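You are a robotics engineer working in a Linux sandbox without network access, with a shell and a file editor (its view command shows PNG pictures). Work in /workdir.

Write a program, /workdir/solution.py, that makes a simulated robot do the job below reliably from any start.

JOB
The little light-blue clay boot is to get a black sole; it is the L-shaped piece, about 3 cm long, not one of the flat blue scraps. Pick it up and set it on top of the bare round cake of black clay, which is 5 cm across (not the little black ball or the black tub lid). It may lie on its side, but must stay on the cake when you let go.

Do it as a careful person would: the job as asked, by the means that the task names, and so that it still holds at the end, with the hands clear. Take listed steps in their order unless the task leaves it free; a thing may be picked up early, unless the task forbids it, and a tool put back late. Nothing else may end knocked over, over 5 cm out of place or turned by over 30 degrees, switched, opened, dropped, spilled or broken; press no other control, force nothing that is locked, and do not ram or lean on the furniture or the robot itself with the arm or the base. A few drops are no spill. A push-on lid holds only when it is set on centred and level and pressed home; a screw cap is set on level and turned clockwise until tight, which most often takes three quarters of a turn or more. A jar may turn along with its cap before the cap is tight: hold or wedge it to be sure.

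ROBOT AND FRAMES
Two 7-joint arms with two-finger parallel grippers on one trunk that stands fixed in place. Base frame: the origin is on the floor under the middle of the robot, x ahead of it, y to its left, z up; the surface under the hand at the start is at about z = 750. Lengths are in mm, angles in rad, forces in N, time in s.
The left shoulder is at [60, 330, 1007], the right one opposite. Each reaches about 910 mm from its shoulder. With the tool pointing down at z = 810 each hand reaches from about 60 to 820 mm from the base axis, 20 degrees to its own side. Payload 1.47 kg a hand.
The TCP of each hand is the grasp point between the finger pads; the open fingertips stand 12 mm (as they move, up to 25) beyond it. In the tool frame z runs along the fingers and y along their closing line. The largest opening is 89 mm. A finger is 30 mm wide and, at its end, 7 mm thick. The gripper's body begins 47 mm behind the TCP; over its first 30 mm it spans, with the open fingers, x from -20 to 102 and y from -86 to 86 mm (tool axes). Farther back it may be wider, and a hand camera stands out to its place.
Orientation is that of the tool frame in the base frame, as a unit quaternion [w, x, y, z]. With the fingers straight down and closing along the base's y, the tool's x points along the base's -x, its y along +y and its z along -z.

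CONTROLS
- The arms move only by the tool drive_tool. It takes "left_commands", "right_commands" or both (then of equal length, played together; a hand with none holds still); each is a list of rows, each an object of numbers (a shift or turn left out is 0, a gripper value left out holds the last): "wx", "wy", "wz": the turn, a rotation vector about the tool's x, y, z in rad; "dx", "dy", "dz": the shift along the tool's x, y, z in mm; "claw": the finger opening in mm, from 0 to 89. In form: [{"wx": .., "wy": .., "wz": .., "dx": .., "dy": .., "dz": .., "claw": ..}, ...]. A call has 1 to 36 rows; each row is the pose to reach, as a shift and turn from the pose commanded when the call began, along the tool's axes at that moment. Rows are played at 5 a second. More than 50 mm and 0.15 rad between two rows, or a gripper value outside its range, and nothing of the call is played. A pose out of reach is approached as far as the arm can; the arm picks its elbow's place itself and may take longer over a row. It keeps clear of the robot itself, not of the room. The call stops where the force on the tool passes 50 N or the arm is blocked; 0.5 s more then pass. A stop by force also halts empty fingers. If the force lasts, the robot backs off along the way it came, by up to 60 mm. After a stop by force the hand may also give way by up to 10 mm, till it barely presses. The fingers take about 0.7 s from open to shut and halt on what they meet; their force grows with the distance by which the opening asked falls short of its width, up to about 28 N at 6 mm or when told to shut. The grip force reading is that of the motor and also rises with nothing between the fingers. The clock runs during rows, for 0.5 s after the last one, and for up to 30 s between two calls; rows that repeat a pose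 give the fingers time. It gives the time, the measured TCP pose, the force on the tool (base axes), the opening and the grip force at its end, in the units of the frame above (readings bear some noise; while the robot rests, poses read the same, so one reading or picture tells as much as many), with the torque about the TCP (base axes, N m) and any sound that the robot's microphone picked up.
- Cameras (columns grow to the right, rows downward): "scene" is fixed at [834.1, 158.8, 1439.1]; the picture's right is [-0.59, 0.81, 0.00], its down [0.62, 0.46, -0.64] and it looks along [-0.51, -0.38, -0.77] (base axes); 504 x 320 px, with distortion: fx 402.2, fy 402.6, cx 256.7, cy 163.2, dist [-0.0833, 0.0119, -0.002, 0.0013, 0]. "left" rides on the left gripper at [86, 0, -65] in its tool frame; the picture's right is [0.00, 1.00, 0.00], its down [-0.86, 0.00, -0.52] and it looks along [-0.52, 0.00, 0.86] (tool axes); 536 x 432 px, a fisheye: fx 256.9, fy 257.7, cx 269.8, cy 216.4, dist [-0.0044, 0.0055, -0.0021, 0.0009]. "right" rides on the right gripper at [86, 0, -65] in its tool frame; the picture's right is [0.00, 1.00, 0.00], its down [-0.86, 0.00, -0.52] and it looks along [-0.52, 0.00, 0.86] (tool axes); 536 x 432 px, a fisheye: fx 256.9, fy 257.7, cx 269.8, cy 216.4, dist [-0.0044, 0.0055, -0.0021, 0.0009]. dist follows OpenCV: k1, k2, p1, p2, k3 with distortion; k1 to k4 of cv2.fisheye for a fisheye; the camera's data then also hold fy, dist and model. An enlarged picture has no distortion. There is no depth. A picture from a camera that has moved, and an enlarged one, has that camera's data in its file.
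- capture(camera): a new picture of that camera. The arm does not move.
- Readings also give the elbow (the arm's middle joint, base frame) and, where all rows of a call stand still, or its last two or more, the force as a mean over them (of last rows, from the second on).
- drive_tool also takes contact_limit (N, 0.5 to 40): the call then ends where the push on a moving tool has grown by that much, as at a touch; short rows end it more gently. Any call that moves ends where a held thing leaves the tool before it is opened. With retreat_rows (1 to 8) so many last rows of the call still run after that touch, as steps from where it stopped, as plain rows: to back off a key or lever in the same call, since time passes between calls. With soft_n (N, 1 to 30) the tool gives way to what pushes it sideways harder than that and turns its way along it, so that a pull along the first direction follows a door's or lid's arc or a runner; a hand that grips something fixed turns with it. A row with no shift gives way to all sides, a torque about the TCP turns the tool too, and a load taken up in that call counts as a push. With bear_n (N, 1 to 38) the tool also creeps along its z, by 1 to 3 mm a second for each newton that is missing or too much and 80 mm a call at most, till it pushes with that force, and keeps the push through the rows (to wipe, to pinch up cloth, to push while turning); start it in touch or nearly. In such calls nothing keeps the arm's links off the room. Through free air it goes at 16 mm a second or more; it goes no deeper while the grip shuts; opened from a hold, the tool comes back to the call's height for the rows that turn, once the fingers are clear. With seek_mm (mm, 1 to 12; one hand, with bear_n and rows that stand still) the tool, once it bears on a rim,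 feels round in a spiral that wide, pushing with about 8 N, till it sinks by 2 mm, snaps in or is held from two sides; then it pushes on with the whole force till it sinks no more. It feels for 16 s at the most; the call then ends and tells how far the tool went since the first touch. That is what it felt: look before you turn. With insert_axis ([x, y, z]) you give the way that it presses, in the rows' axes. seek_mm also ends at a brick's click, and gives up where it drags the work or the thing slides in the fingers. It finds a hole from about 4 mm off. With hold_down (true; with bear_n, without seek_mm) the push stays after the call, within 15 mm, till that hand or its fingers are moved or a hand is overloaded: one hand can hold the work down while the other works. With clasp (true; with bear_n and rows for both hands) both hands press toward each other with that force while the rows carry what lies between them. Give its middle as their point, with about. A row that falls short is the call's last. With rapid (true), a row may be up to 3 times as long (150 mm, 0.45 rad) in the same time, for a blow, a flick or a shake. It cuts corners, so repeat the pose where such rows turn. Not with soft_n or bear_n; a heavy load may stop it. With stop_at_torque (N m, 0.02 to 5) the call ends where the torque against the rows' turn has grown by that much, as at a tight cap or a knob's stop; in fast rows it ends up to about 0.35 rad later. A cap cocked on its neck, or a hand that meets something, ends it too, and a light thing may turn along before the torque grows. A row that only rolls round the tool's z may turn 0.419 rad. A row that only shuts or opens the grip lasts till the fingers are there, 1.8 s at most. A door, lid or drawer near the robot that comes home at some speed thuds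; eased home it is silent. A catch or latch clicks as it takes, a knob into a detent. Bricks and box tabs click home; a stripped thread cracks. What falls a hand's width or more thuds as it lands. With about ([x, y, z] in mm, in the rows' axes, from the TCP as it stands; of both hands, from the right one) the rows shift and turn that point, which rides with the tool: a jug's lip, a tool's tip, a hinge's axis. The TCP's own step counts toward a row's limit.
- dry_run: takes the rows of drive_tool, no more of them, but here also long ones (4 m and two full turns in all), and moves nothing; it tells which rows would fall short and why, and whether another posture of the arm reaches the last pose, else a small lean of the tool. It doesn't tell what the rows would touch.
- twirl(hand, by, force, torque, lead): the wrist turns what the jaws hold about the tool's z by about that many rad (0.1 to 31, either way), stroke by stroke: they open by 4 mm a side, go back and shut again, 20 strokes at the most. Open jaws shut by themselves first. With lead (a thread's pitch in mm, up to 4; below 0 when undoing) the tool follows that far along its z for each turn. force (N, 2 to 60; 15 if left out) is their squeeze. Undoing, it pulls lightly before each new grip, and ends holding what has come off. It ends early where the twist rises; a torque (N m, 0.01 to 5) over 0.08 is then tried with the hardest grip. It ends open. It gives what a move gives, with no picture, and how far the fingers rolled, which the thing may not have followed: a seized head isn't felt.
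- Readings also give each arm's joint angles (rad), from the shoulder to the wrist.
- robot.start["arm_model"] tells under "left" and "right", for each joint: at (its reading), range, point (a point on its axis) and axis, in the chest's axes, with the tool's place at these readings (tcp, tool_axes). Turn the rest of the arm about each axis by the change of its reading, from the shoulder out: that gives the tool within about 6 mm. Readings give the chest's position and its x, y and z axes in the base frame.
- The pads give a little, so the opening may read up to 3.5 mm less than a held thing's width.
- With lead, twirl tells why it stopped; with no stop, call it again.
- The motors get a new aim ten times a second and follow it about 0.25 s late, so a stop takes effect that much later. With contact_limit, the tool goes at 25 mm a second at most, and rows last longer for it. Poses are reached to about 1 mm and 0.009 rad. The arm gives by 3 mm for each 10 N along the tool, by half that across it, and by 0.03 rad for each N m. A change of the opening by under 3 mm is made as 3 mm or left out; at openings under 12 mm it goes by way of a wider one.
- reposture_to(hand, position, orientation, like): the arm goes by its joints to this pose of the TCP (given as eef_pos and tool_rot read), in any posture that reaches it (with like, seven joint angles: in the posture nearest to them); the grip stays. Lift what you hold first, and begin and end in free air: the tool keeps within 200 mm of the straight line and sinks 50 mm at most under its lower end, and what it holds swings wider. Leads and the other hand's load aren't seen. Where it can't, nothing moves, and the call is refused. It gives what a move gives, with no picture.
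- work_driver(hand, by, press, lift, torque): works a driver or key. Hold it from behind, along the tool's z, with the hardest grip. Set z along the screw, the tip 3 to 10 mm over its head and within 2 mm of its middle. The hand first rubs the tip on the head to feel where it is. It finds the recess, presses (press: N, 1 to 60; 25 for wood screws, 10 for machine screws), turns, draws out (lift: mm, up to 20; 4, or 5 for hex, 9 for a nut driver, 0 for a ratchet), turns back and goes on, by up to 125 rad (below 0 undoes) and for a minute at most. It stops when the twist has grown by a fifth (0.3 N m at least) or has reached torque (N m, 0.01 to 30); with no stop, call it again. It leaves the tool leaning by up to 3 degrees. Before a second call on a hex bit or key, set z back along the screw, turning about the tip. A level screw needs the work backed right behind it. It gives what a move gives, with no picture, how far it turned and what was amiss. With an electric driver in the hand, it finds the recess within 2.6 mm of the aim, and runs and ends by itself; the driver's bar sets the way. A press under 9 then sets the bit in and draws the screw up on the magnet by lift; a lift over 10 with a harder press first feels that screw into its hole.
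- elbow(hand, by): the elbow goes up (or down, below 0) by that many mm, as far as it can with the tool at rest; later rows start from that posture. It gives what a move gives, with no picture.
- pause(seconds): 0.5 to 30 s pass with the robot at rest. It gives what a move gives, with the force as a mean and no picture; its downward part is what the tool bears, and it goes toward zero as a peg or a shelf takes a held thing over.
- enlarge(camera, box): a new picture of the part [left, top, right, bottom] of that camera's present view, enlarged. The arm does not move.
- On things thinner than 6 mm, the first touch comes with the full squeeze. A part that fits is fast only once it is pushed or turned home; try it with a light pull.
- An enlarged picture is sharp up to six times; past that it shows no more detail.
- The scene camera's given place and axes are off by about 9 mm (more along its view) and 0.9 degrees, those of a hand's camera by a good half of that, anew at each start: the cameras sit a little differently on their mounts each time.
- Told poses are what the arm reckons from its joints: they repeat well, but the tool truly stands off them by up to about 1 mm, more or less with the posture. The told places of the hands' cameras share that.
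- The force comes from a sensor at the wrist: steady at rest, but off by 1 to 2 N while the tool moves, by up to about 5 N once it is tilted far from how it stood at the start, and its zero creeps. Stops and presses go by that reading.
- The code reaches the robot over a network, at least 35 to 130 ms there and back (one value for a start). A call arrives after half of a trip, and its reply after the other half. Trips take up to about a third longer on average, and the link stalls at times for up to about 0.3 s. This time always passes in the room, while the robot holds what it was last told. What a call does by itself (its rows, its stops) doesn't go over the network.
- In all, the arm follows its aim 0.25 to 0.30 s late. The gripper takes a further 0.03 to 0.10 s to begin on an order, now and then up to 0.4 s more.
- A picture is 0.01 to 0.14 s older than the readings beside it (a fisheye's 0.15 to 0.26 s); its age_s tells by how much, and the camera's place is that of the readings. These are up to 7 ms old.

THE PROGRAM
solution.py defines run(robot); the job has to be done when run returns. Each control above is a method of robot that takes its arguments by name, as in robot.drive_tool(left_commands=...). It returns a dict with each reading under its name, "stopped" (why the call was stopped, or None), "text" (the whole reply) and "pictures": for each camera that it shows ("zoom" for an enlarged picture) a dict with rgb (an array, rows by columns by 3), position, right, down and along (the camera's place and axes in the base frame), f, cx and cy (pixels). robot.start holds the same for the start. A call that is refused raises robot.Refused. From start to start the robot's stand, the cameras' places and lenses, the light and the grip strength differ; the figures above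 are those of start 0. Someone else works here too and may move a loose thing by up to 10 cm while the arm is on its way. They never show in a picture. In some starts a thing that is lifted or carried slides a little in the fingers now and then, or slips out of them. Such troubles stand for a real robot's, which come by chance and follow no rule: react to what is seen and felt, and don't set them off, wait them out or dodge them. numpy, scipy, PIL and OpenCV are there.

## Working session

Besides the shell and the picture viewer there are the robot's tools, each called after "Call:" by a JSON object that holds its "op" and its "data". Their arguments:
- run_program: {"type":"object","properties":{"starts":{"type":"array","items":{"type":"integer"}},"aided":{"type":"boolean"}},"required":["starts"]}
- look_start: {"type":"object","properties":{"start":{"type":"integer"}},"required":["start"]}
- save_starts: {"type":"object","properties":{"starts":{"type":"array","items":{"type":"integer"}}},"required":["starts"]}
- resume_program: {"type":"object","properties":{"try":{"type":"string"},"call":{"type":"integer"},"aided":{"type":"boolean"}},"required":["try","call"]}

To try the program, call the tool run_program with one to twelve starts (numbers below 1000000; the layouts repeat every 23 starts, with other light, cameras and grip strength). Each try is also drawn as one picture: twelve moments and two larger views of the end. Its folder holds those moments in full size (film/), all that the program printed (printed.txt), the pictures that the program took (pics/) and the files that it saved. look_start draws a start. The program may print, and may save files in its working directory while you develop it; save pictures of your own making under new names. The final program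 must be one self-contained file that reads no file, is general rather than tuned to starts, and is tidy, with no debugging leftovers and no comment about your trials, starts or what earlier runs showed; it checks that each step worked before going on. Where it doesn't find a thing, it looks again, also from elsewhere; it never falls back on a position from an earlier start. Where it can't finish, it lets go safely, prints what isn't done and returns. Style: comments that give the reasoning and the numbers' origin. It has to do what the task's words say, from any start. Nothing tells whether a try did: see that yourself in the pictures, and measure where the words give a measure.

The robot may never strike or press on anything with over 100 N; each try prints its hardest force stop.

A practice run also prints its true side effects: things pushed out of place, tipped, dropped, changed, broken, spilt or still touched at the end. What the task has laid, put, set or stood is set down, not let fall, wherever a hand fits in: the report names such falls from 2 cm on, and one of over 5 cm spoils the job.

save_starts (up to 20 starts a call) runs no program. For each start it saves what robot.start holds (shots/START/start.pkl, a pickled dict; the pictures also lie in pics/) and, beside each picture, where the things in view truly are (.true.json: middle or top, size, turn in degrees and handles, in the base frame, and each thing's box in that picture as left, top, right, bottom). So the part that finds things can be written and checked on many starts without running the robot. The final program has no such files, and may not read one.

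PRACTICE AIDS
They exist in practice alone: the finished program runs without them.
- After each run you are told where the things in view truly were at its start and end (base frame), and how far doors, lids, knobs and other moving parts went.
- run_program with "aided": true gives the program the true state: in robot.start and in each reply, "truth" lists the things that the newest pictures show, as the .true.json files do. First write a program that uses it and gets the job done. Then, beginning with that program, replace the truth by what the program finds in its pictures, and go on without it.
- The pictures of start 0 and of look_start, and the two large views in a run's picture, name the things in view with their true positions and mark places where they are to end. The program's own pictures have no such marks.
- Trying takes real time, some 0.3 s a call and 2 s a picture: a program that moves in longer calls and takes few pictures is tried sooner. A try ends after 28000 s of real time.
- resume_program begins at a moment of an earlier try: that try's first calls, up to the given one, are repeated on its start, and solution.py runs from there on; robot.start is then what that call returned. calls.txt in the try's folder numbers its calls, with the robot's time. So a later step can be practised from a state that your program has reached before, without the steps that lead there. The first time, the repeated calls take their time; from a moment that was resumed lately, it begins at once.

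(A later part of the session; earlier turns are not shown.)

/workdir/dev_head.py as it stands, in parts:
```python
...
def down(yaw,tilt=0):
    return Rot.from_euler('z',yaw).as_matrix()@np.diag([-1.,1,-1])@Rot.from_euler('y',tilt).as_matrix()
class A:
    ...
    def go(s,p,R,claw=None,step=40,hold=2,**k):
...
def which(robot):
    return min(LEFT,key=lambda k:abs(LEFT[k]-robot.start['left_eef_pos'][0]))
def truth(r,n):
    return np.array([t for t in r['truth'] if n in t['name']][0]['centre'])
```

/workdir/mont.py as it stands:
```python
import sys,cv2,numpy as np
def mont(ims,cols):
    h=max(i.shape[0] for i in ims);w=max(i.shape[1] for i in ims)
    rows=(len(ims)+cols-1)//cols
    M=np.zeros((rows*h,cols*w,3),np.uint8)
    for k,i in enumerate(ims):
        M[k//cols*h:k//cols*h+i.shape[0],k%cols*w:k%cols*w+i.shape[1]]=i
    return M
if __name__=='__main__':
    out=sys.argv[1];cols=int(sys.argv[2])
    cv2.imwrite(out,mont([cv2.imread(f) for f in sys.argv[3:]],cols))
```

View /workdir/v/a.png

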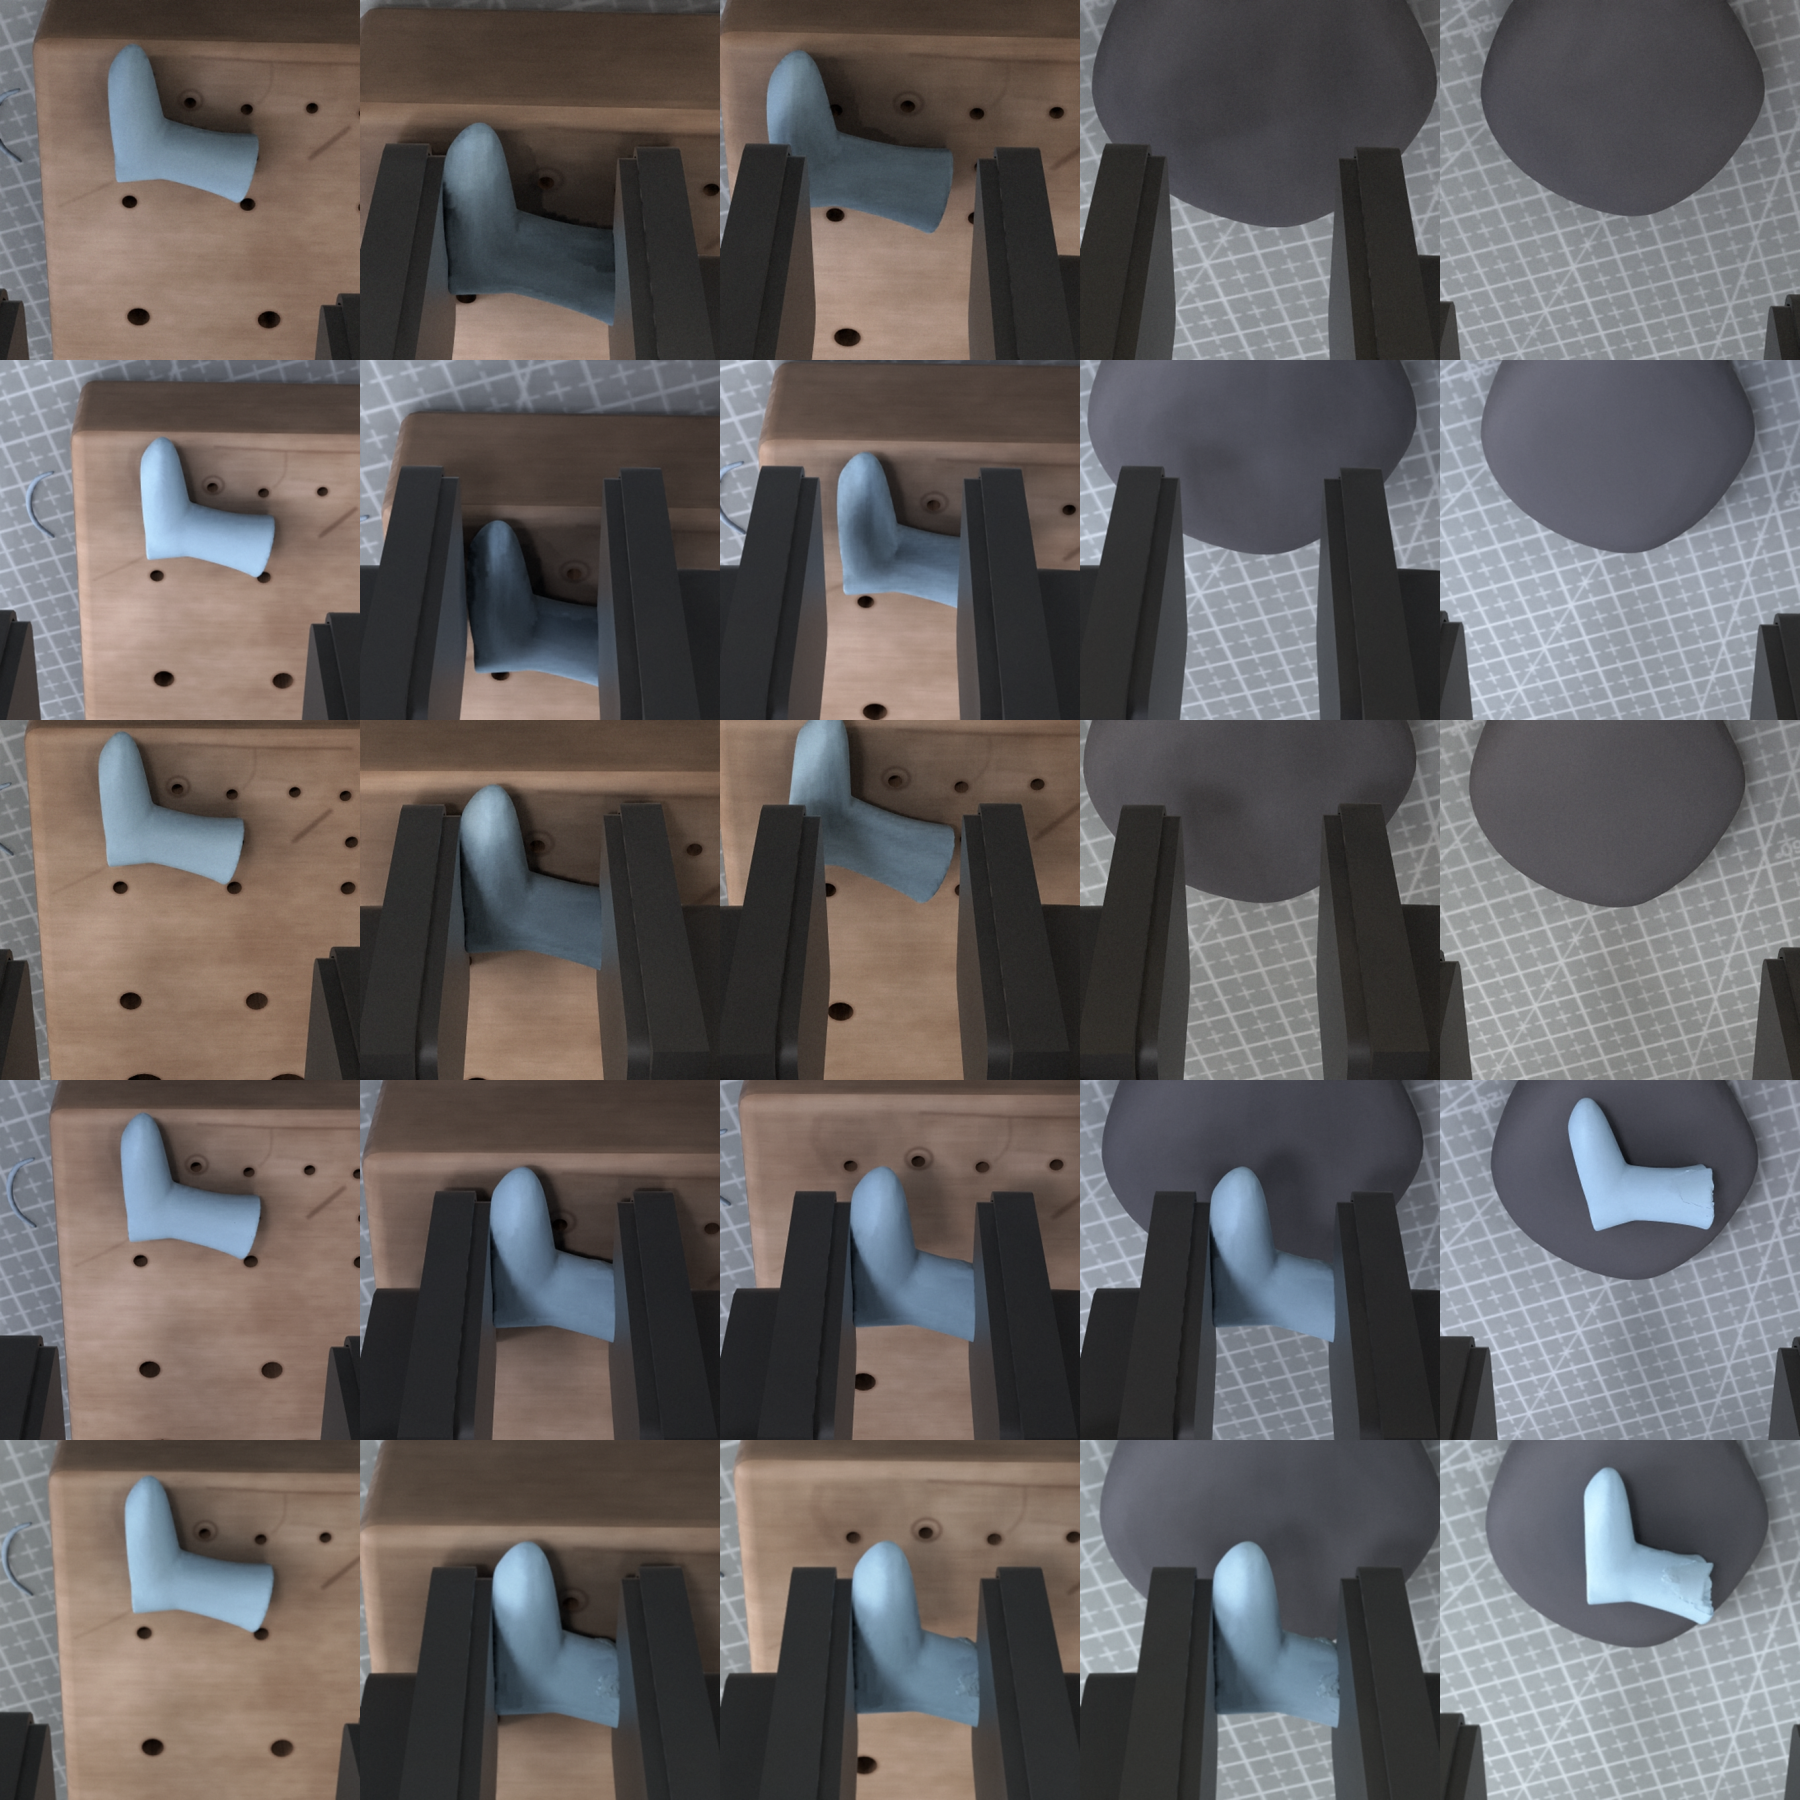

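```bash
cd /workdir; cp dev_head.py solution.py; cat >> solution.py <<'E'
import sys
REF=np.array([[676,-135],[651,-136],[649,-138],[670,-147],[663,-139.]])
def pose(r):
    t=[t for t in r['truth'] if 'boot' in t['name']][0]
    P=np.array(t['corners']+[t['centre']])[:,:2]
    a=REF-REF.mean(0); b=P-P.mean(0)
    th=np.arctan2((a[:,0]*b[:,1]-a[:,1]*b[:,0]).sum(),(a*b).sum())
    M=np.array([[np.cos(th),-np.sin(th)],[np.sin(th),np.cos(th)]])
    return th,(lambda p:M@(np.array(p)-REF.mean(0))+P.mean(0)),t
def run(robot):
    out=sys.stdout; sys.stdout=open('log.txt','w')
    a=A(robot)
    k=which(robot)
    if k==2:
        for y in [0,-18]:
            print(a.go([540,-189,900],down(np.radians(y)),claw=34)['text'],file=out)
        print(a.go([670,-189,860],down(np.radians(y)),claw=34)['text'],file=out)
        return
    # (point, yaw, pre-opening, lift after touch, openings)
    plan={0:([670,-136],-15,30,0.5,[21,20,19,18,17]),
          3:([670,-136],-24,30,0.5,[21,20,19,18,17]),
          1:([677.5,-124],63,22,0.5,[12,11,10,9,8]),
          4:([663,-137],72,36,0.8,[25,24,23,22,21,20]),
          5:([665,-136],-55,30,0.5,[19,18,17,16,15,14])}[k]
    b=truth(robot.start,'boot')
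    a.go([540,b[1],900],down(0),claw=plan[2])
    a.go([b[0],b[1],860],down(0))
    r=robot.capture(camera='right')
    for cl in plan[4]:
        th,f,t=pose(r)
        g=f(plan[0]); R=down(np.radians(plan[1])+th)
        a.go([g[0],g[1],a.p[2]],R)
        a.go([g[0],g[1],818],R)
        a.go([g[0],g[1],790],R,step=1.5,contact_limit=2,hold=0)
        zc=a.p[2]
        a.go(a.p+[0,0,plan[3]],R)
        a.go(a.p,R,claw=cl,hold=4)
        a.go(a.p+[0,0,12],R,step=3,hold=8)
        r=robot.enlarge(camera='right',box=[225,215,315,305])
        t=pose(r)[2]
        print(k,cl,a.last['right_opening'],'zc',zc,'err',np.round(a.last['right_eef_pos']-a.p,1),t['centre'],[c[2] for c in t['corners']],file=out)
        a.go(a.p+[0,0,-11.5],R,step=2)
        a.go(a.p,R,claw=plan[2]+2)
        a.go(a.p+[0,0,45],R,step=10)
        a.go(a.p,R,claw=plan[2]-2,hold=0)
        r=robot.enlarge(camera='right',box=[225,180,315,270])
    sys.stdout.close(); sys.stdout=out
E
```

```text
(no output)
```

Call:
{"op": "run_program", "data": {"starts": [0,3,1,4,5,2], "aided": true}}

```text
start 0: the program ran to its end; ended at 94 s after 63 calls; force stops 0; side effects: none; picture: runs/007_start0/film.png
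truly, at the start (base frame, mm): smooth clay boot middle [663.0, -139.0, 783.0]; black clay lump middle [530.0, -110.0, 764.0]; blue clay ball middle [515.0, 85.0, 769.0]; white work tile middle [545.0, 110.0, 753.0], turned -88.0 degrees; pink clay ball middle [580.0, 145.0, 768.0]; black clay ball middle [588.0, 75.0, 765.0]; green modelling tool middle [533.0, -278.0, 756.0], turned 37.0 degrees; clear clay roller middle [545.0, 213.0, 762.0], turned -89.0 degrees; steel detail rod middle [594.0, -320.0, 756.0], turned 36.0 degrees; lamp head middle [702.0, -340.0, 1115.0], turned to 15.0 degrees (shut 0.0, open 30.0); tablet next key middle [607.0, -518.0, 852.0], slid to -0.0 (shut 0.0, open 1.0); tablet back key middle [595.0, -506.0, 827.0], slid to -0.0 (shut 0.0, open 1.0); big clay offcut middle [602.0, -277.0, 755.0]; pointed clay offcut middle [535.0, -179.0, 755.0]; tablet power key middle [577.0, -487.0, 787.0], slid to -0.0 (shut 0.0, open 1.0); white tablet middle [658.0, -444.0, 818.0], turned -136.0 degrees
truly, at the end (base frame, mm): smooth clay boot middle [653.0, -179.0, 758.0]; black clay lump middle [530.0, -110.0, 764.0]; pink clay bead middle [719.0, -106.0, 837.0], turned -108.0 degrees; oval clay offcut middle [647.0, -186.0, 755.0]; clay trimming middle [672.0, -172.0, 753.0], turned -90.0 degrees; pink bead stick middle [720.0, -107.0, 796.0], turned -108.0 degrees; clay trimming middle [652.0, -232.0, 754.0], turned -90.0 degrees; clay trimming middle [624.0, -242.0, 754.0], turned -90.0 degrees; grey craft mat middle [615.0, -249.0, 751.0], turned -90.0 degrees; wooden drying board middle [718.0, -94.0, 765.0], turned -108.0 degrees; clay trimming middle [600.0, -259.0, 753.0], turned -90.0 degrees; beige clay bead middle [735.0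, -58.0, 837.0], turned -108.0 degrees; big clay offcut middle [602.0, -277.0, 755.0]; beige bead stick middle [736.0, -60.0, 796.0], turned -108.0 degrees; pointed clay offcut middle [535.0, -179.0, 755.0]; pink ball stylus middle [809.0, -191.0, 755.0], turned -85.0 degrees
truly, parts that move: lamp head turns from 0 (shut) to 30 (open) degrees: 15 at the start, 15 to 15 on the way, 15 at the end; tablet next key slides from 0 (shut) to 1 (open) mm: -0 at the start, -0 to -0 on the way, -0 at the end; tablet back key slides from 0 (shut) to 1 (open) mm: -0 at the start, -0 to -0 on the way, -0 at the end; tablet power key slides from 0 (shut) to 1 (open) mm: -0 at the start, -0 to -0 on the way, -0 at the end
0 21 20.7 zc 803.1 err [0.  0.2 0. ] [664.0, -139.0, 783.0] [783.0, 783.0, 784.0, 785.0]
0 20 20.1 zc 803.0 err [ 0.   0.3 -0.1] [660.0, -151.0, 786.0] [785.0, 789.0, 786.0, 786.0]
0 19 18.7 zc 802.9 err [-0.3  0.2 -0.1] [653.0, -179.0, 758.0] [760.0, 760.0, 758.0, 760.0]
0 18 17.7 zc 803.1 err [ 0.3  0.3 -0.2] [653.0, -179.0, 758.0] [760.0, 760.0, 758.0, 760.0]
0 17 16.7 zc 803.0 err [ 0.3 -0.3 -0.5] [653.0, -179.0, 758.0] [760.0, 760.0, 758.0, 760.0]

start 3: the program ran to its end; ended at 101 s after 63 calls; force stops 0; side effects: none; picture: runs/007_start3/film.png
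truly, at the start (base frame, mm): smooth clay boot middle [663.0, -139.0, 783.0]; black clay lump middle [530.0, -110.0, 764.0]; tablet next key middle [607.0, -518.0, 852.0], slid to -0.0 (shut 0.0, open 1.0); tablet back key middle [595.0, -506.0, 827.0], slid to -0.0 (shut 0.0, open 1.0); green modelling tool middle [533.0, -278.0, 756.0], turned 37.0 degrees; tablet power key middle [577.0, -487.0, 787.0], slid to -0.0 (shut 0.0, open 1.0); steel detail rod middle [594.0, -320.0, 756.0], turned 36.0 degrees; blue clay ball middle [515.0, 85.0, 769.0]; white tablet middle [658.0, -444.0, 818.0], turned -136.0 degrees; bead bowl middle [490.0, -540.0, 767.0], turned -90.0 degrees; tablet holder middle [661.0, -447.0, 817.0], turned to 0.1 degrees (shut 0.0, open -45.0); big clay offcut middle [602.0, -277.0, 755.0]; white work tile middle [545.0, 110.0, 753.0], turned -88.0 degrees; lamp head middle [702.0, -340.0, 1115.0], turned to 15.0 degrees (shut 0.0, open 30.0); pink tablet case middle [627.0, -412.0, 756.0], turned -136.0 degrees; pink clay ball middle [580.0, 145.0, 768.0]
truly, at the end (base frame, mm): smooth clay boot middle [671.0, -126.0, 781.0]; black clay lump middle [530.0, -110.0, 764.0]; pink clay bead middle [719.0, -106.0, 837.0], turned -108.0 degrees; pink bead stick middle [721.0, -107.0, 796.0], turned -108.0 degrees; beige clay bead middle [735.0, -62.0, 837.0], turned -108.0 degrees; wooden drying board middle [718.0, -94.0, 765.0], turned -108.0 degrees; beige bead stick middle [736.0, -61.0, 796.0], turned -108.0 degrees; oval clay offcut middle [648.0, -186.0, 755.0]; clay trimming middle [652.0, -232.0, 754.0], turned -90.0 degrees; clay trimming middle [624.0, -242.0, 754.0], turned -90.0 degrees; grey craft mat middle [615.0, -249.0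, 751.0], turned -90.0 degrees; pointed clay offcut middle [535.0, -179.0, 755.0]; clay trimming middle [600.0, -259.0, 753.0], turned -90.0 degrees; pink ball stylus middle [809.0, -191.0, 755.0], turned -85.0 degrees; big clay offcut middle [602.0, -277.0, 755.0]; blue ball stylus middle [840.0, -191.0, 755.0], turned -94.0 degrees
truly, parts that move: tablet next key slides from 0 (shut) to 1 (open) mm: -0 at the start, -0 to -0 on the way, -0 at the end; tablet back key slides from 0 (shut) to 1 (open) mm: -0 at the start, -0 to -0 on the way, -0 at the end; tablet power key slides from 0 (shut) to 1 (open) mm: -0 at the start, -0 to -0 on the way, -0 at the end; tablet holder turns from 0 (shut) to -45 (open) degrees: 0.1 at the start, 0.1 to 0.1 on the way, 0.1 at the end; lamp head turns from 0 (shut) to 30 (open) degrees: 15 at the start, 15 to 15 on the way, 15 at the end
3 21 20.7 zc 803.6 err [ 0.  -0.3 -0.1] [663.0, -142.0, 783.0] [783.0, 783.0, 784.0, 785.0]
3 20 19.9 zc 804.3 err [ 0.4 -0.4  0. ] [664.0, -139.0, 781.0] [782.0, 782.0, 781.0, 780.0]
3 19 19.1 zc 804.8 err [-0.5 -0.6  0.2] [665.0, -134.0, 781.0] [782.0, 782.0, 781.0, 781.0]
3 18 17.9 zc 804.6 err [-0.6 -0.1 -0.1] [667.0, -130.0, 781.0] [782.0, 782.0, 781.0, 781.0]
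3 17 17.6 zc 804.6 err [-0.6  0.3 -0.4] [671.0, -126.0, 781.0] [782.0, 782.0, 781.0, 780.0]

start 1: the program ran to its end; ended at 102 s after 63 calls; force stops 0; side effects: boot is still touched; picture: runs/007_start1/film.png
truly, at the start (base frame, mm): smooth clay boot middle [663.0, -239.0, 783.0]; black clay lump middle [530.0, -210.0, 764.0]; blue clay ball middle [515.0, -15.0, 769.0]; clear clay roller middle [545.0, 113.0, 762.0], turned -89.0 degrees; pink clay ball middle [580.0, 45.0, 768.0]; white work tile middle [545.0, 10.0, 753.0], turned -88.0 degrees; black clay ball middle [588.0, -25.0, 765.0]; clear rolling paddle middle [515.0, 195.0, 767.0], turned -94.0 degrees; lamp head middle [702.0, -440.0, 1115.0], turned to 15.0 degrees (shut 0.0, open 30.0); white clay tub lid middle [700.0, 90.0, 792.0], turned -90.0 degrees; blue clay tub lid middle [695.0, -15.0, 792.0], turned -98.0 degrees; kitchen scale tare button middle [622.0, 211.0, 769.0], slid to -0.0 (shut 0.0, open 2.0); offcut tub lid middle [510.0, 305.0, 792.0], turned -82.0 degrees; white clay tub middle [700.0, 90.0, 772.0], turned -90.0 degrees; blue clay tub middle [695.0, -15.0, 772.0], turned -98.0 degrees; offcut tub middle [510.0, 305.0, 772.0], turned -82.0 degrees
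truly, at the end (base frame, mm): smooth clay boot middle [655.0, -233.0, 833.0]; black clay lump middle [530.0, -210.0, 764.0]; pink clay bead middle [726.0, -207.0, 837.0], turned -106.0 degrees; beige clay bead middle [736.0, -163.0, 837.0], turned -106.0 degrees; wooden drying board middle [720.0, -195.0, 765.0], turned -106.0 degrees; beige bead stick middle [738.0, -162.0, 796.0], turned -106.0 degrees; clay trimming middle [672.0, -272.0, 753.0], turned -90.0 degrees; oval clay offcut middle [648.0, -286.0, 755.0]; clay trimming middle [652.0, -331.0, 754.0], turned -90.0 degrees; clay trimming middle [586.0, -298.0, 753.0], turned -90.0 degrees; clay trimming middle [624.0, -341.0, 754.0], turned -90.0 degrees; grey craft mat middle [615.0, -349.0, 751.0], turned -90.0 degrees; clay trimming middle [568.0, -327.0, 753.0], turned -90.0 degrees; pointed clay offcut middle [535.0, -279.0, 755.0]; pink ball stylus middle [809.0, -291.0, 755.0], turned -85.0 degrees; clay trimming middle [601.0, -359.0, 753.0], turned -90.0 degrees
truly, parts that move: lamp head turns from 0 (shut) to 30 (open) degrees: 15 at the start, 15 to 15 on the way, 15 at the end; kitchen scale tare button slides from 0 (shut) to 2 (open) mm: -0 at the start, -0 to -0 on the way, -0 at the end
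1 12 12.0 zc 803.2 err [-0.3 -0.6 -0.4] [664.0, -239.0, 783.0] [783.0, 783.0, 783.0, 785.0]
1 11 10.8 zc 803.4 err [-0.2 -0.3 -0.4] [665.0, -240.0, 783.0] [783.0, 785.0, 783.0, 780.0]
1 10 10.0 zc 803.3 err [ 0.1 -0.3  0.1] [668.0, -239.0, 787.0] [786.0, 782.0, 781.0, 797.0]
1 9 10.0 zc 803.0 err [-0.5  0.3  0.1] [659.0, -237.0, 783.0] [780.0, 781.0, 783.0, 781.0]
1 8 8.1 zc 803.3 err [ 0.1  0.4 -0.1] [660.0, -236.0, 800.0] [800.0, 798.0, 801.0, 802.0]

start 4: the program ran to its end; ended at 122 s after 75 calls; force stops 0; side effects: none; picture: runs/007_start4/film.png
truly, at the start (base frame, mm): smooth clay boot middle [663.0, -239.0, 783.0]; black clay lump middle [530.0, -210.0, 764.0]; blue clay ball middle [515.0, -15.0, 769.0]; white work tile middle [545.0, 10.0, 753.0], turned -88.0 degrees; pink clay ball middle [580.0, 45.0, 768.0]; clear clay roller middle [545.0, 113.0, 762.0], turned -89.0 degrees; black clay ball middle [588.0, -25.0, 765.0]; lamp head middle [702.0, -440.0, 1115.0], turned to 15.0 degrees (shut 0.0, open 30.0); clear rolling paddle middle [515.0, 195.0, 767.0], turned -94.0 degrees; blue clay tub lid middle [695.0, -15.0, 792.0], turned -98.0 degrees; white clay tub lid middle [700.0, 90.0, 792.0], turned -90.0 degrees; blue clay tub middle [695.0, -15.0, 772.0], turned -98.0 degrees; kitchen scale tare button middle [622.0, 211.0, 769.0], slid to -0.0 (shut 0.0, open 2.0); white clay tub middle [700.0, 90.0, 772.0], turned -90.0 degrees; green modelling tool middle [533.0, -378.0, 756.0], turned 37.0 degrees; offcut tub lid middle [510.0, 305.0, 792.0], turned -82.0 degrees
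truly, at the end (base frame, mm): smooth clay boot middle [668.0, -241.0, 783.0]; black clay lump middle [530.0, -210.0, 764.0]; pink clay bead middle [719.0, -206.0, 837.0], turned -108.0 degrees; pink bead stick middle [721.0, -207.0, 796.0], turned -108.0 degrees; clay trimming middle [672.0, -272.0, 753.0], turned -90.0 degrees; beige clay bead middle [734.0, -162.0, 837.0], turned -108.0 degrees; oval clay offcut middle [648.0, -286.0, 755.0]; wooden drying board middle [718.0, -194.0, 765.0], turned -108.0 degrees; beige bead stick middle [736.0, -161.0, 796.0], turned -108.0 degrees; clay trimming middle [652.0, -331.0, 754.0], turned -90.0 degrees; clay trimming middle [586.0, -298.0, 753.0], turned -90.0 degrees; clay trimming middle [624.0, -341.0, 754.0], turned -90.0 degrees; grey craft mat middle [615.0, -349.0, 751.0], turned -90.0 degrees; clay trimming middle [601.0, -359.0, 753.0], turned -90.0 degrees; pointed clay offcut middle [535.0, -279.0, 755.0]; pink ball stylus middle [809.0, -291.0, 755.0], turned -85.0 degrees
truly, parts that move: lamp head turns from 0 (shut) to 30 (open) degrees: 15 at the start, 15 to 15 on the way, 15 at the end; kitchen scale tare button slides from 0 (shut) to 2 (open) mm: -0 at the start, -0 to -0 on the way, -0 at the end
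4 25 24.7 zc 801.2 err [-0.3  0.4 -0.1] [665.0, -239.0, 783.0] [783.0, 783.0, 784.0, 785.0]
4 24 24.0 zc 801.5 err [ 0.  -0.6 -0.4] [666.0, -240.0, 794.0] [792.0, 795.0, 794.0, 796.0]
4 23 22.8 zc 801.3 err [-0.1 -0.5 -0.2] [667.0, -240.0, 795.0] [792.0, 794.0, 795.0, 797.0]
4 22 22.1 zc 801.6 err [ 0.   0.4 -0.6] [668.0, -240.0, 795.0] [797.0, 792.0, 794.0, 795.0]
4 21 21.1 zc 801.3 err [-0.3  0.4 -0.3] [668.0, -240.0, 783.0] [785.0, 780.0, 783.0, 783.0]
4 20 19.9 zc 801.4 err [-0.3  0.  -0.4] [668.0, -241.0, 783.0] [780.0, 783.0, 783.0, 785.0]

start 5: the program ran to its end; ended at 137 s after 75 calls; force stops 0; side effects: none; picture: runs/007_start5/film.png
truly, at the start (base frame, mm): smooth clay boot middle [663.0, -189.0, 783.0]; black clay lump middle [530.0, -160.0, 764.0]; blue clay ball middle [515.0, 35.0, 769.0]; white work tile middle [545.0, 60.0, 753.0], turned -88.0 degrees; pink clay ball middle [580.0, 95.0, 768.0]; clear clay roller middle [545.0, 163.0, 762.0], turned -89.0 degrees; black clay ball middle [588.0, 25.0, 765.0]; clear rolling paddle middle [515.0, 245.0, 767.0], turned -94.0 degrees; blue clay tub lid middle [695.0, 35.0, 792.0], turned -98.0 degrees; white clay tub lid middle [700.0, 140.0, 792.0], turned -90.0 degrees; blue clay tub middle [695.0, 35.0, 772.0], turned -98.0 degrees; lamp head middle [702.0, -390.0, 1115.0], turned to 15.0 degrees (shut 0.0, open 30.0); white clay tub middle [700.0, 140.0, 772.0], turned -90.0 degrees; kitchen scale tare button middle [622.0, 261.0, 769.0], slid to -0.0 (shut 0.0, open 2.0); offcut tub lid middle [510.0, 355.0, 792.0], turned -82.0 degrees; green modelling tool middle [533.0, -328.0, 756.0], turned 37.0 degrees
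truly, at the end (base frame, mm): smooth clay boot middle [679.0, -189.0, 784.0]; black clay lump middle [530.0, -160.0, 764.0]; pink clay bead middle [720.0, -156.0, 837.0], turned -106.0 degrees; pink bead stick middle [721.0, -157.0, 796.0], turned -106.0 degrees; beige clay bead middle [734.0, -112.0, 837.0], turned -108.0 degrees; clay trimming middle [672.0, -222.0, 753.0], turned -90.0 degrees; wooden drying board middle [718.0, -143.0, 765.0], turned -108.0 degrees; oval clay offcut middle [648.0, -236.0, 755.0]; beige bead stick middle [736.0, -111.0, 796.0], turned -108.0 degrees; clay trimming middle [652.0, -282.0, 754.0], turned -90.0 degrees; clay trimming middle [624.0, -292.0, 754.0], turned -90.0 degrees; grey craft mat middle [615.0, -299.0, 751.0], turned -90.0 degrees; clay trimming middle [600.0, -309.0, 753.0], turned -90.0 degrees; pink ball stylus middle [809.0, -241.0, 755.0], turned -85.0 degrees; pointed clay offcut middle [535.0, -229.0, 755.0]; big clay offcut middle [602.0, -327.0, 755.0]
truly, parts that move: lamp head turns from 0 (shut) to 30 (open) degrees: 15 at the start, 15 to 15 on the way, 15 at the end; kitchen scale tare button slides from 0 (shut) to 2 (open) mm: -0 at the start, -0 to -0 on the way, -0 at the end
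5 19 19.2 zc 808.5 err [-0.7 -0.9 -0.1] [666.0, -189.0, 794.0] [793.0, 795.0, 795.0, 795.0]
5 18 17.8 zc 809.0 err [-0.8 -0.6 -0.4] [669.0, -191.0, 794.0] [791.0, 795.0, 795.0, 795.0]
5 17 17.1 zc 803.2 err [-0.8  0.1 -0.2] [670.0, -193.0, 796.0] [795.0, 795.0, 795.0, 797.0]
5 16 15.7 zc 803.0 err [0.  0.3 0.3] [672.0, -196.0, 784.0] [783.0, 784.0, 786.0, 786.0]
5 15 14.7 zc 803.4 err [-0.3 -0.5 -0.6] [673.0, -200.0, 796.0] [796.0, 798.0, 797.0, 795.0]
5 14 13.6 zc 804.0 err [-0.9  0.8 -0.7] [676.0, -194.0, 797.0] [795.0, 803.0, 788.0, 788.0]

start 2: the program ran to its end; ended at 8 s after 3 calls; force stops 0; side effects: none; picture: runs/007_start2/film.png
truly, at the start (base frame, mm): smooth clay boot middle [663.0, -189.0, 783.0]; black clay lump middle [530.0, -160.0, 764.0]; lamp head middle [702.0, -390.0, 1115.0], turned to 15.0 degrees (shut 0.0, open 30.0); tablet next key middle [607.0, -568.0, 852.0], slid to -0.0 (shut 0.0, open 1.0); tablet back key middle [595.0, -556.0, 827.0], slid to -0.0 (shut 0.0, open 1.0); white tablet middle [658.0, -494.0, 818.0], turned -136.0 degrees; tablet holder middle [661.0, -497.0, 817.0], turned to 0.1 degrees (shut 0.0, open -45.0); tablet power key middle [577.0, -537.0, 787.0], slid to -0.0 (shut 0.0, open 1.0); steel detail rod middle [594.0, -370.0, 756.0], turned 36.0 degrees; green modelling tool middle [533.0, -328.0, 756.0], turned 37.0 degrees; pink tablet case middle [627.0, -462.0, 756.0], turned -136.0 degrees; big clay offcut middle [602.0, -327.0, 755.0]; tablet case stand middle [674.0, -511.0, 794.0], turned to 0.0 degrees (shut 0.0, open -40.0); grey craft mat middle [615.0, -299.0, 751.0], turned -90.0 degrees; bead bowl middle [490.0, -590.0, 767.0], turned -90.0 degrees; blue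 clay ball middle [515.0, 35.0, 769.0]
truly, at the end (base frame, mm): smooth clay boot middle [663.0, -189.0, 783.0]; black clay lump middle [530.0, -160.0, 764.0]; pink clay bead middle [720.0, -158.0, 837.0], turned -108.0 degrees; pink bead stick middle [721.0, -158.0, 796.0], turned -108.0 degrees; beige clay bead middle [736.0, -112.0, 837.0], turned -108.0 degrees; wooden drying board middle [717.0, -144.0, 765.0], turned -108.0 degrees; oval clay offcut middle [648.0, -236.0, 755.0]; beige bead stick middle [737.0, -111.0, 796.0], turned -108.0 degrees; clay trimming middle [652.0, -282.0, 754.0], turned -90.0 degrees; clay trimming middle [624.0, -292.0, 754.0], turned -90.0 degrees; grey craft mat middle [615.0, -299.0, 751.0], turned -90.0 degrees; clay trimming middle [600.0, -309.0, 753.0], turned -90.0 degrees; pointed clay offcut middle [535.0, -229.0, 755.0]; pink ball stylus middle [809.0, -241.0, 755.0], turned -85.0 degrees; big clay offcut middle [602.0, -327.0, 755.0]; blue ball stylus middle [840.0, -241.0, 755.0], turned -94.0 degrees
truly, parts that move: lamp head turns from 0 (shut) to 30 (open) degrees: 15 at the start, 15 to 15 on the way, 15 at the end; tablet next key slides from 0 (shut) to 1 (open) mm: -0 at the start, -0 to -0 on the way, -0 at the end; tablet back key slides from 0 (shut) to 1 (open) mm: -0 at the start, -0 to -0 on the way, -0 at the end; tablet holder turns from 0 (shut) to -45 (open) degrees: 0.1 at the start, 0.1 to 0.1 on the way, 0.1 at the end; tablet power key slides from 0 (shut) to 1 (open) mm: -0 at the start, -0 to -0 on the way, -0 at the end; tablet case stand turns from 0 (shut) to -40 (open) degrees: 0 at the start, 0 to 0 on the way, 0 at the end
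.0, 1.0, 0.0]
left_contact_force: [-0.1, -0.2, -0.1]
left_mean force: [-0.1, -0.04, 0.09]
left_wrist_torque: [0.02, -0.01, 0.01]
left_opening: 88.9
left_gripper_force: 0.0
left_joint angles: [0.119, 0.106, 0.41, 1.665, -0.044, 1.379, -2.608]
left_elbow: [136.0, 299.8, 1293.0]
right_eef_pos: [539.8, -188.9, 900.0]
right_tool_rot: [-0.001, 0.0, 1.0, 0.001]
right_contact_force: [0.0, -0.1, 0.0]
right_mean force: [0.11, 0.38, -0.04]
right_wrist_torque: [0.01, -0.01, 0.0]
right_opening: 33.9
right_gripper_force: 0.0
right_joint angles: [-1.669, -0.593, 1.778, 1.991, 0.66, 1.114, 2.96]
right_elbow: [128.0, -163.0, 1243.8]
right joints allow a turn about the tool's z of: [0.349, -6.283]
chest position: [0.1, 0.1, 1006.9]
chest axes: [[1.0, 0.0, 0.0], [0.0, 1.0, 0.0], [0.0, 0.0, 1.0]]
clock: 4.6
left_eef_pos: [505.1, 85.1, 1057.0]
left_tool_rot: [0.0, 0.0, 1.0, 0.0]
left_contact_force: [-0.1, -0.2, -0.1]
left_mean force: [-0.05, -0.15, 0.04]
left_wrist_torque: [0.03, -0.02, 0.01]
left_opening: 88.9
left_gripper_force: 0.0
left_joint angles: [0.119, 0.106, 0.41, 1.665, -0.042, 1.379, -2.608]
left_elbow: [136.0, 299.8, 1293.0]
right_eef_pos: [540.2, -189.0, 900.0]
right_tool_rot: [0.0, 0.156, 0.988, -0.001]
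right_contact_force: [0.2, -0.3, -0.1]
right_mean force: [-0.18, -0.05, 0.0]
right_wrist_torque: [0.05, 0.03, 0.0]
right_opening: 33.9
right_gripper_force: 0.1
right_joint angles: [-1.63, -1.0, 1.539, 1.948, 1.023, 1.396, 3.061]
right_elbow: [127.2, -88.1, 1167.1]
right joints allow a turn about the tool's z of: [0.0, -6.283]
chest position: [0.1, 0.1, 1006.9]
chest axes: [[1.0, 0.0, 0.0], [0.0, 1.0, 0.0], [0.0, 0.0, 1.0]]
clock: 7.6
left_eef_pos: [505.2, 85.0, 1057.1]
left_tool_rot: [0.0, 0.0, 1.0, 0.0]
left_contact_force: [0.1, -0.3, 0.0]
left_mean force: [0.01, -0.19, 0.01]
left_wrist_torque: [0.03, 0.01, 0.01]
left_opening: 88.9
left_gripper_force: 0.2
left_joint angles: [0.119, 0.106, 0.41, 1.665, -0.044, 1.379, -2.608]
left_elbow: [136.0, 299.8, 1293.0]
right_eef_pos: [667.9, -189.9, 860.2]
right_tool_rot: [0.003, 0.15, 0.989, 0.002]
right_contact_force: [0.0, -0.1, -0.3]
right_mean force: [0.4, -0.18, -0.06]
right_wrist_torque: [0.02, -0.01, 0.0]
right_opening: 33.9
right_gripper_force: 0.0
right_joint angles: [-2.136, -1.576, 1.295, 1.398, 1.632, 1.836, 3.06]
right_elbow: [260.0, -110.1, 1019.9]
right joints allow a turn about the tool's z of: [0.0, -6.109]
chest position: [0.1, 0.1, 1006.9]
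chest axes: [[1.0, 0.0, 0.0], [0.0, 1.0, 0.0], [0.0, 0.0, 1.0]]
```

```bash
cd /workdir; python3 - <<'E'
import glob,cv2,numpy as np
from mont import mont
ims=[]
for s in [0,3,1,4,5]:
    fs=sorted(glob.glob(f'runs/007_start{s}/pics/*_zoom.png'))
    row=[cv2.resize(cv2.imread(f),(170,170),interpolation=cv2.INTER_AREA) for f in fs]
    row+= [np.zeros((170,170,3),np.uint8)]*(12-len(row))
    ims+=row
cv2.imwrite('v/a.png',mont(ims,12))
ims=[]
for s in [4,5]:
    fs=sorted(glob.glob(f'runs/007_start{s}/pics/*_zoom.png'))
    ims+=[cv2.resize(cv2.imread(f),(330,330),interpolation=cv2.INTER_AREA) for f in fs]
cv2.imwrite('v/b.png',mont(ims,6))
E
```

```text
(no output)
```

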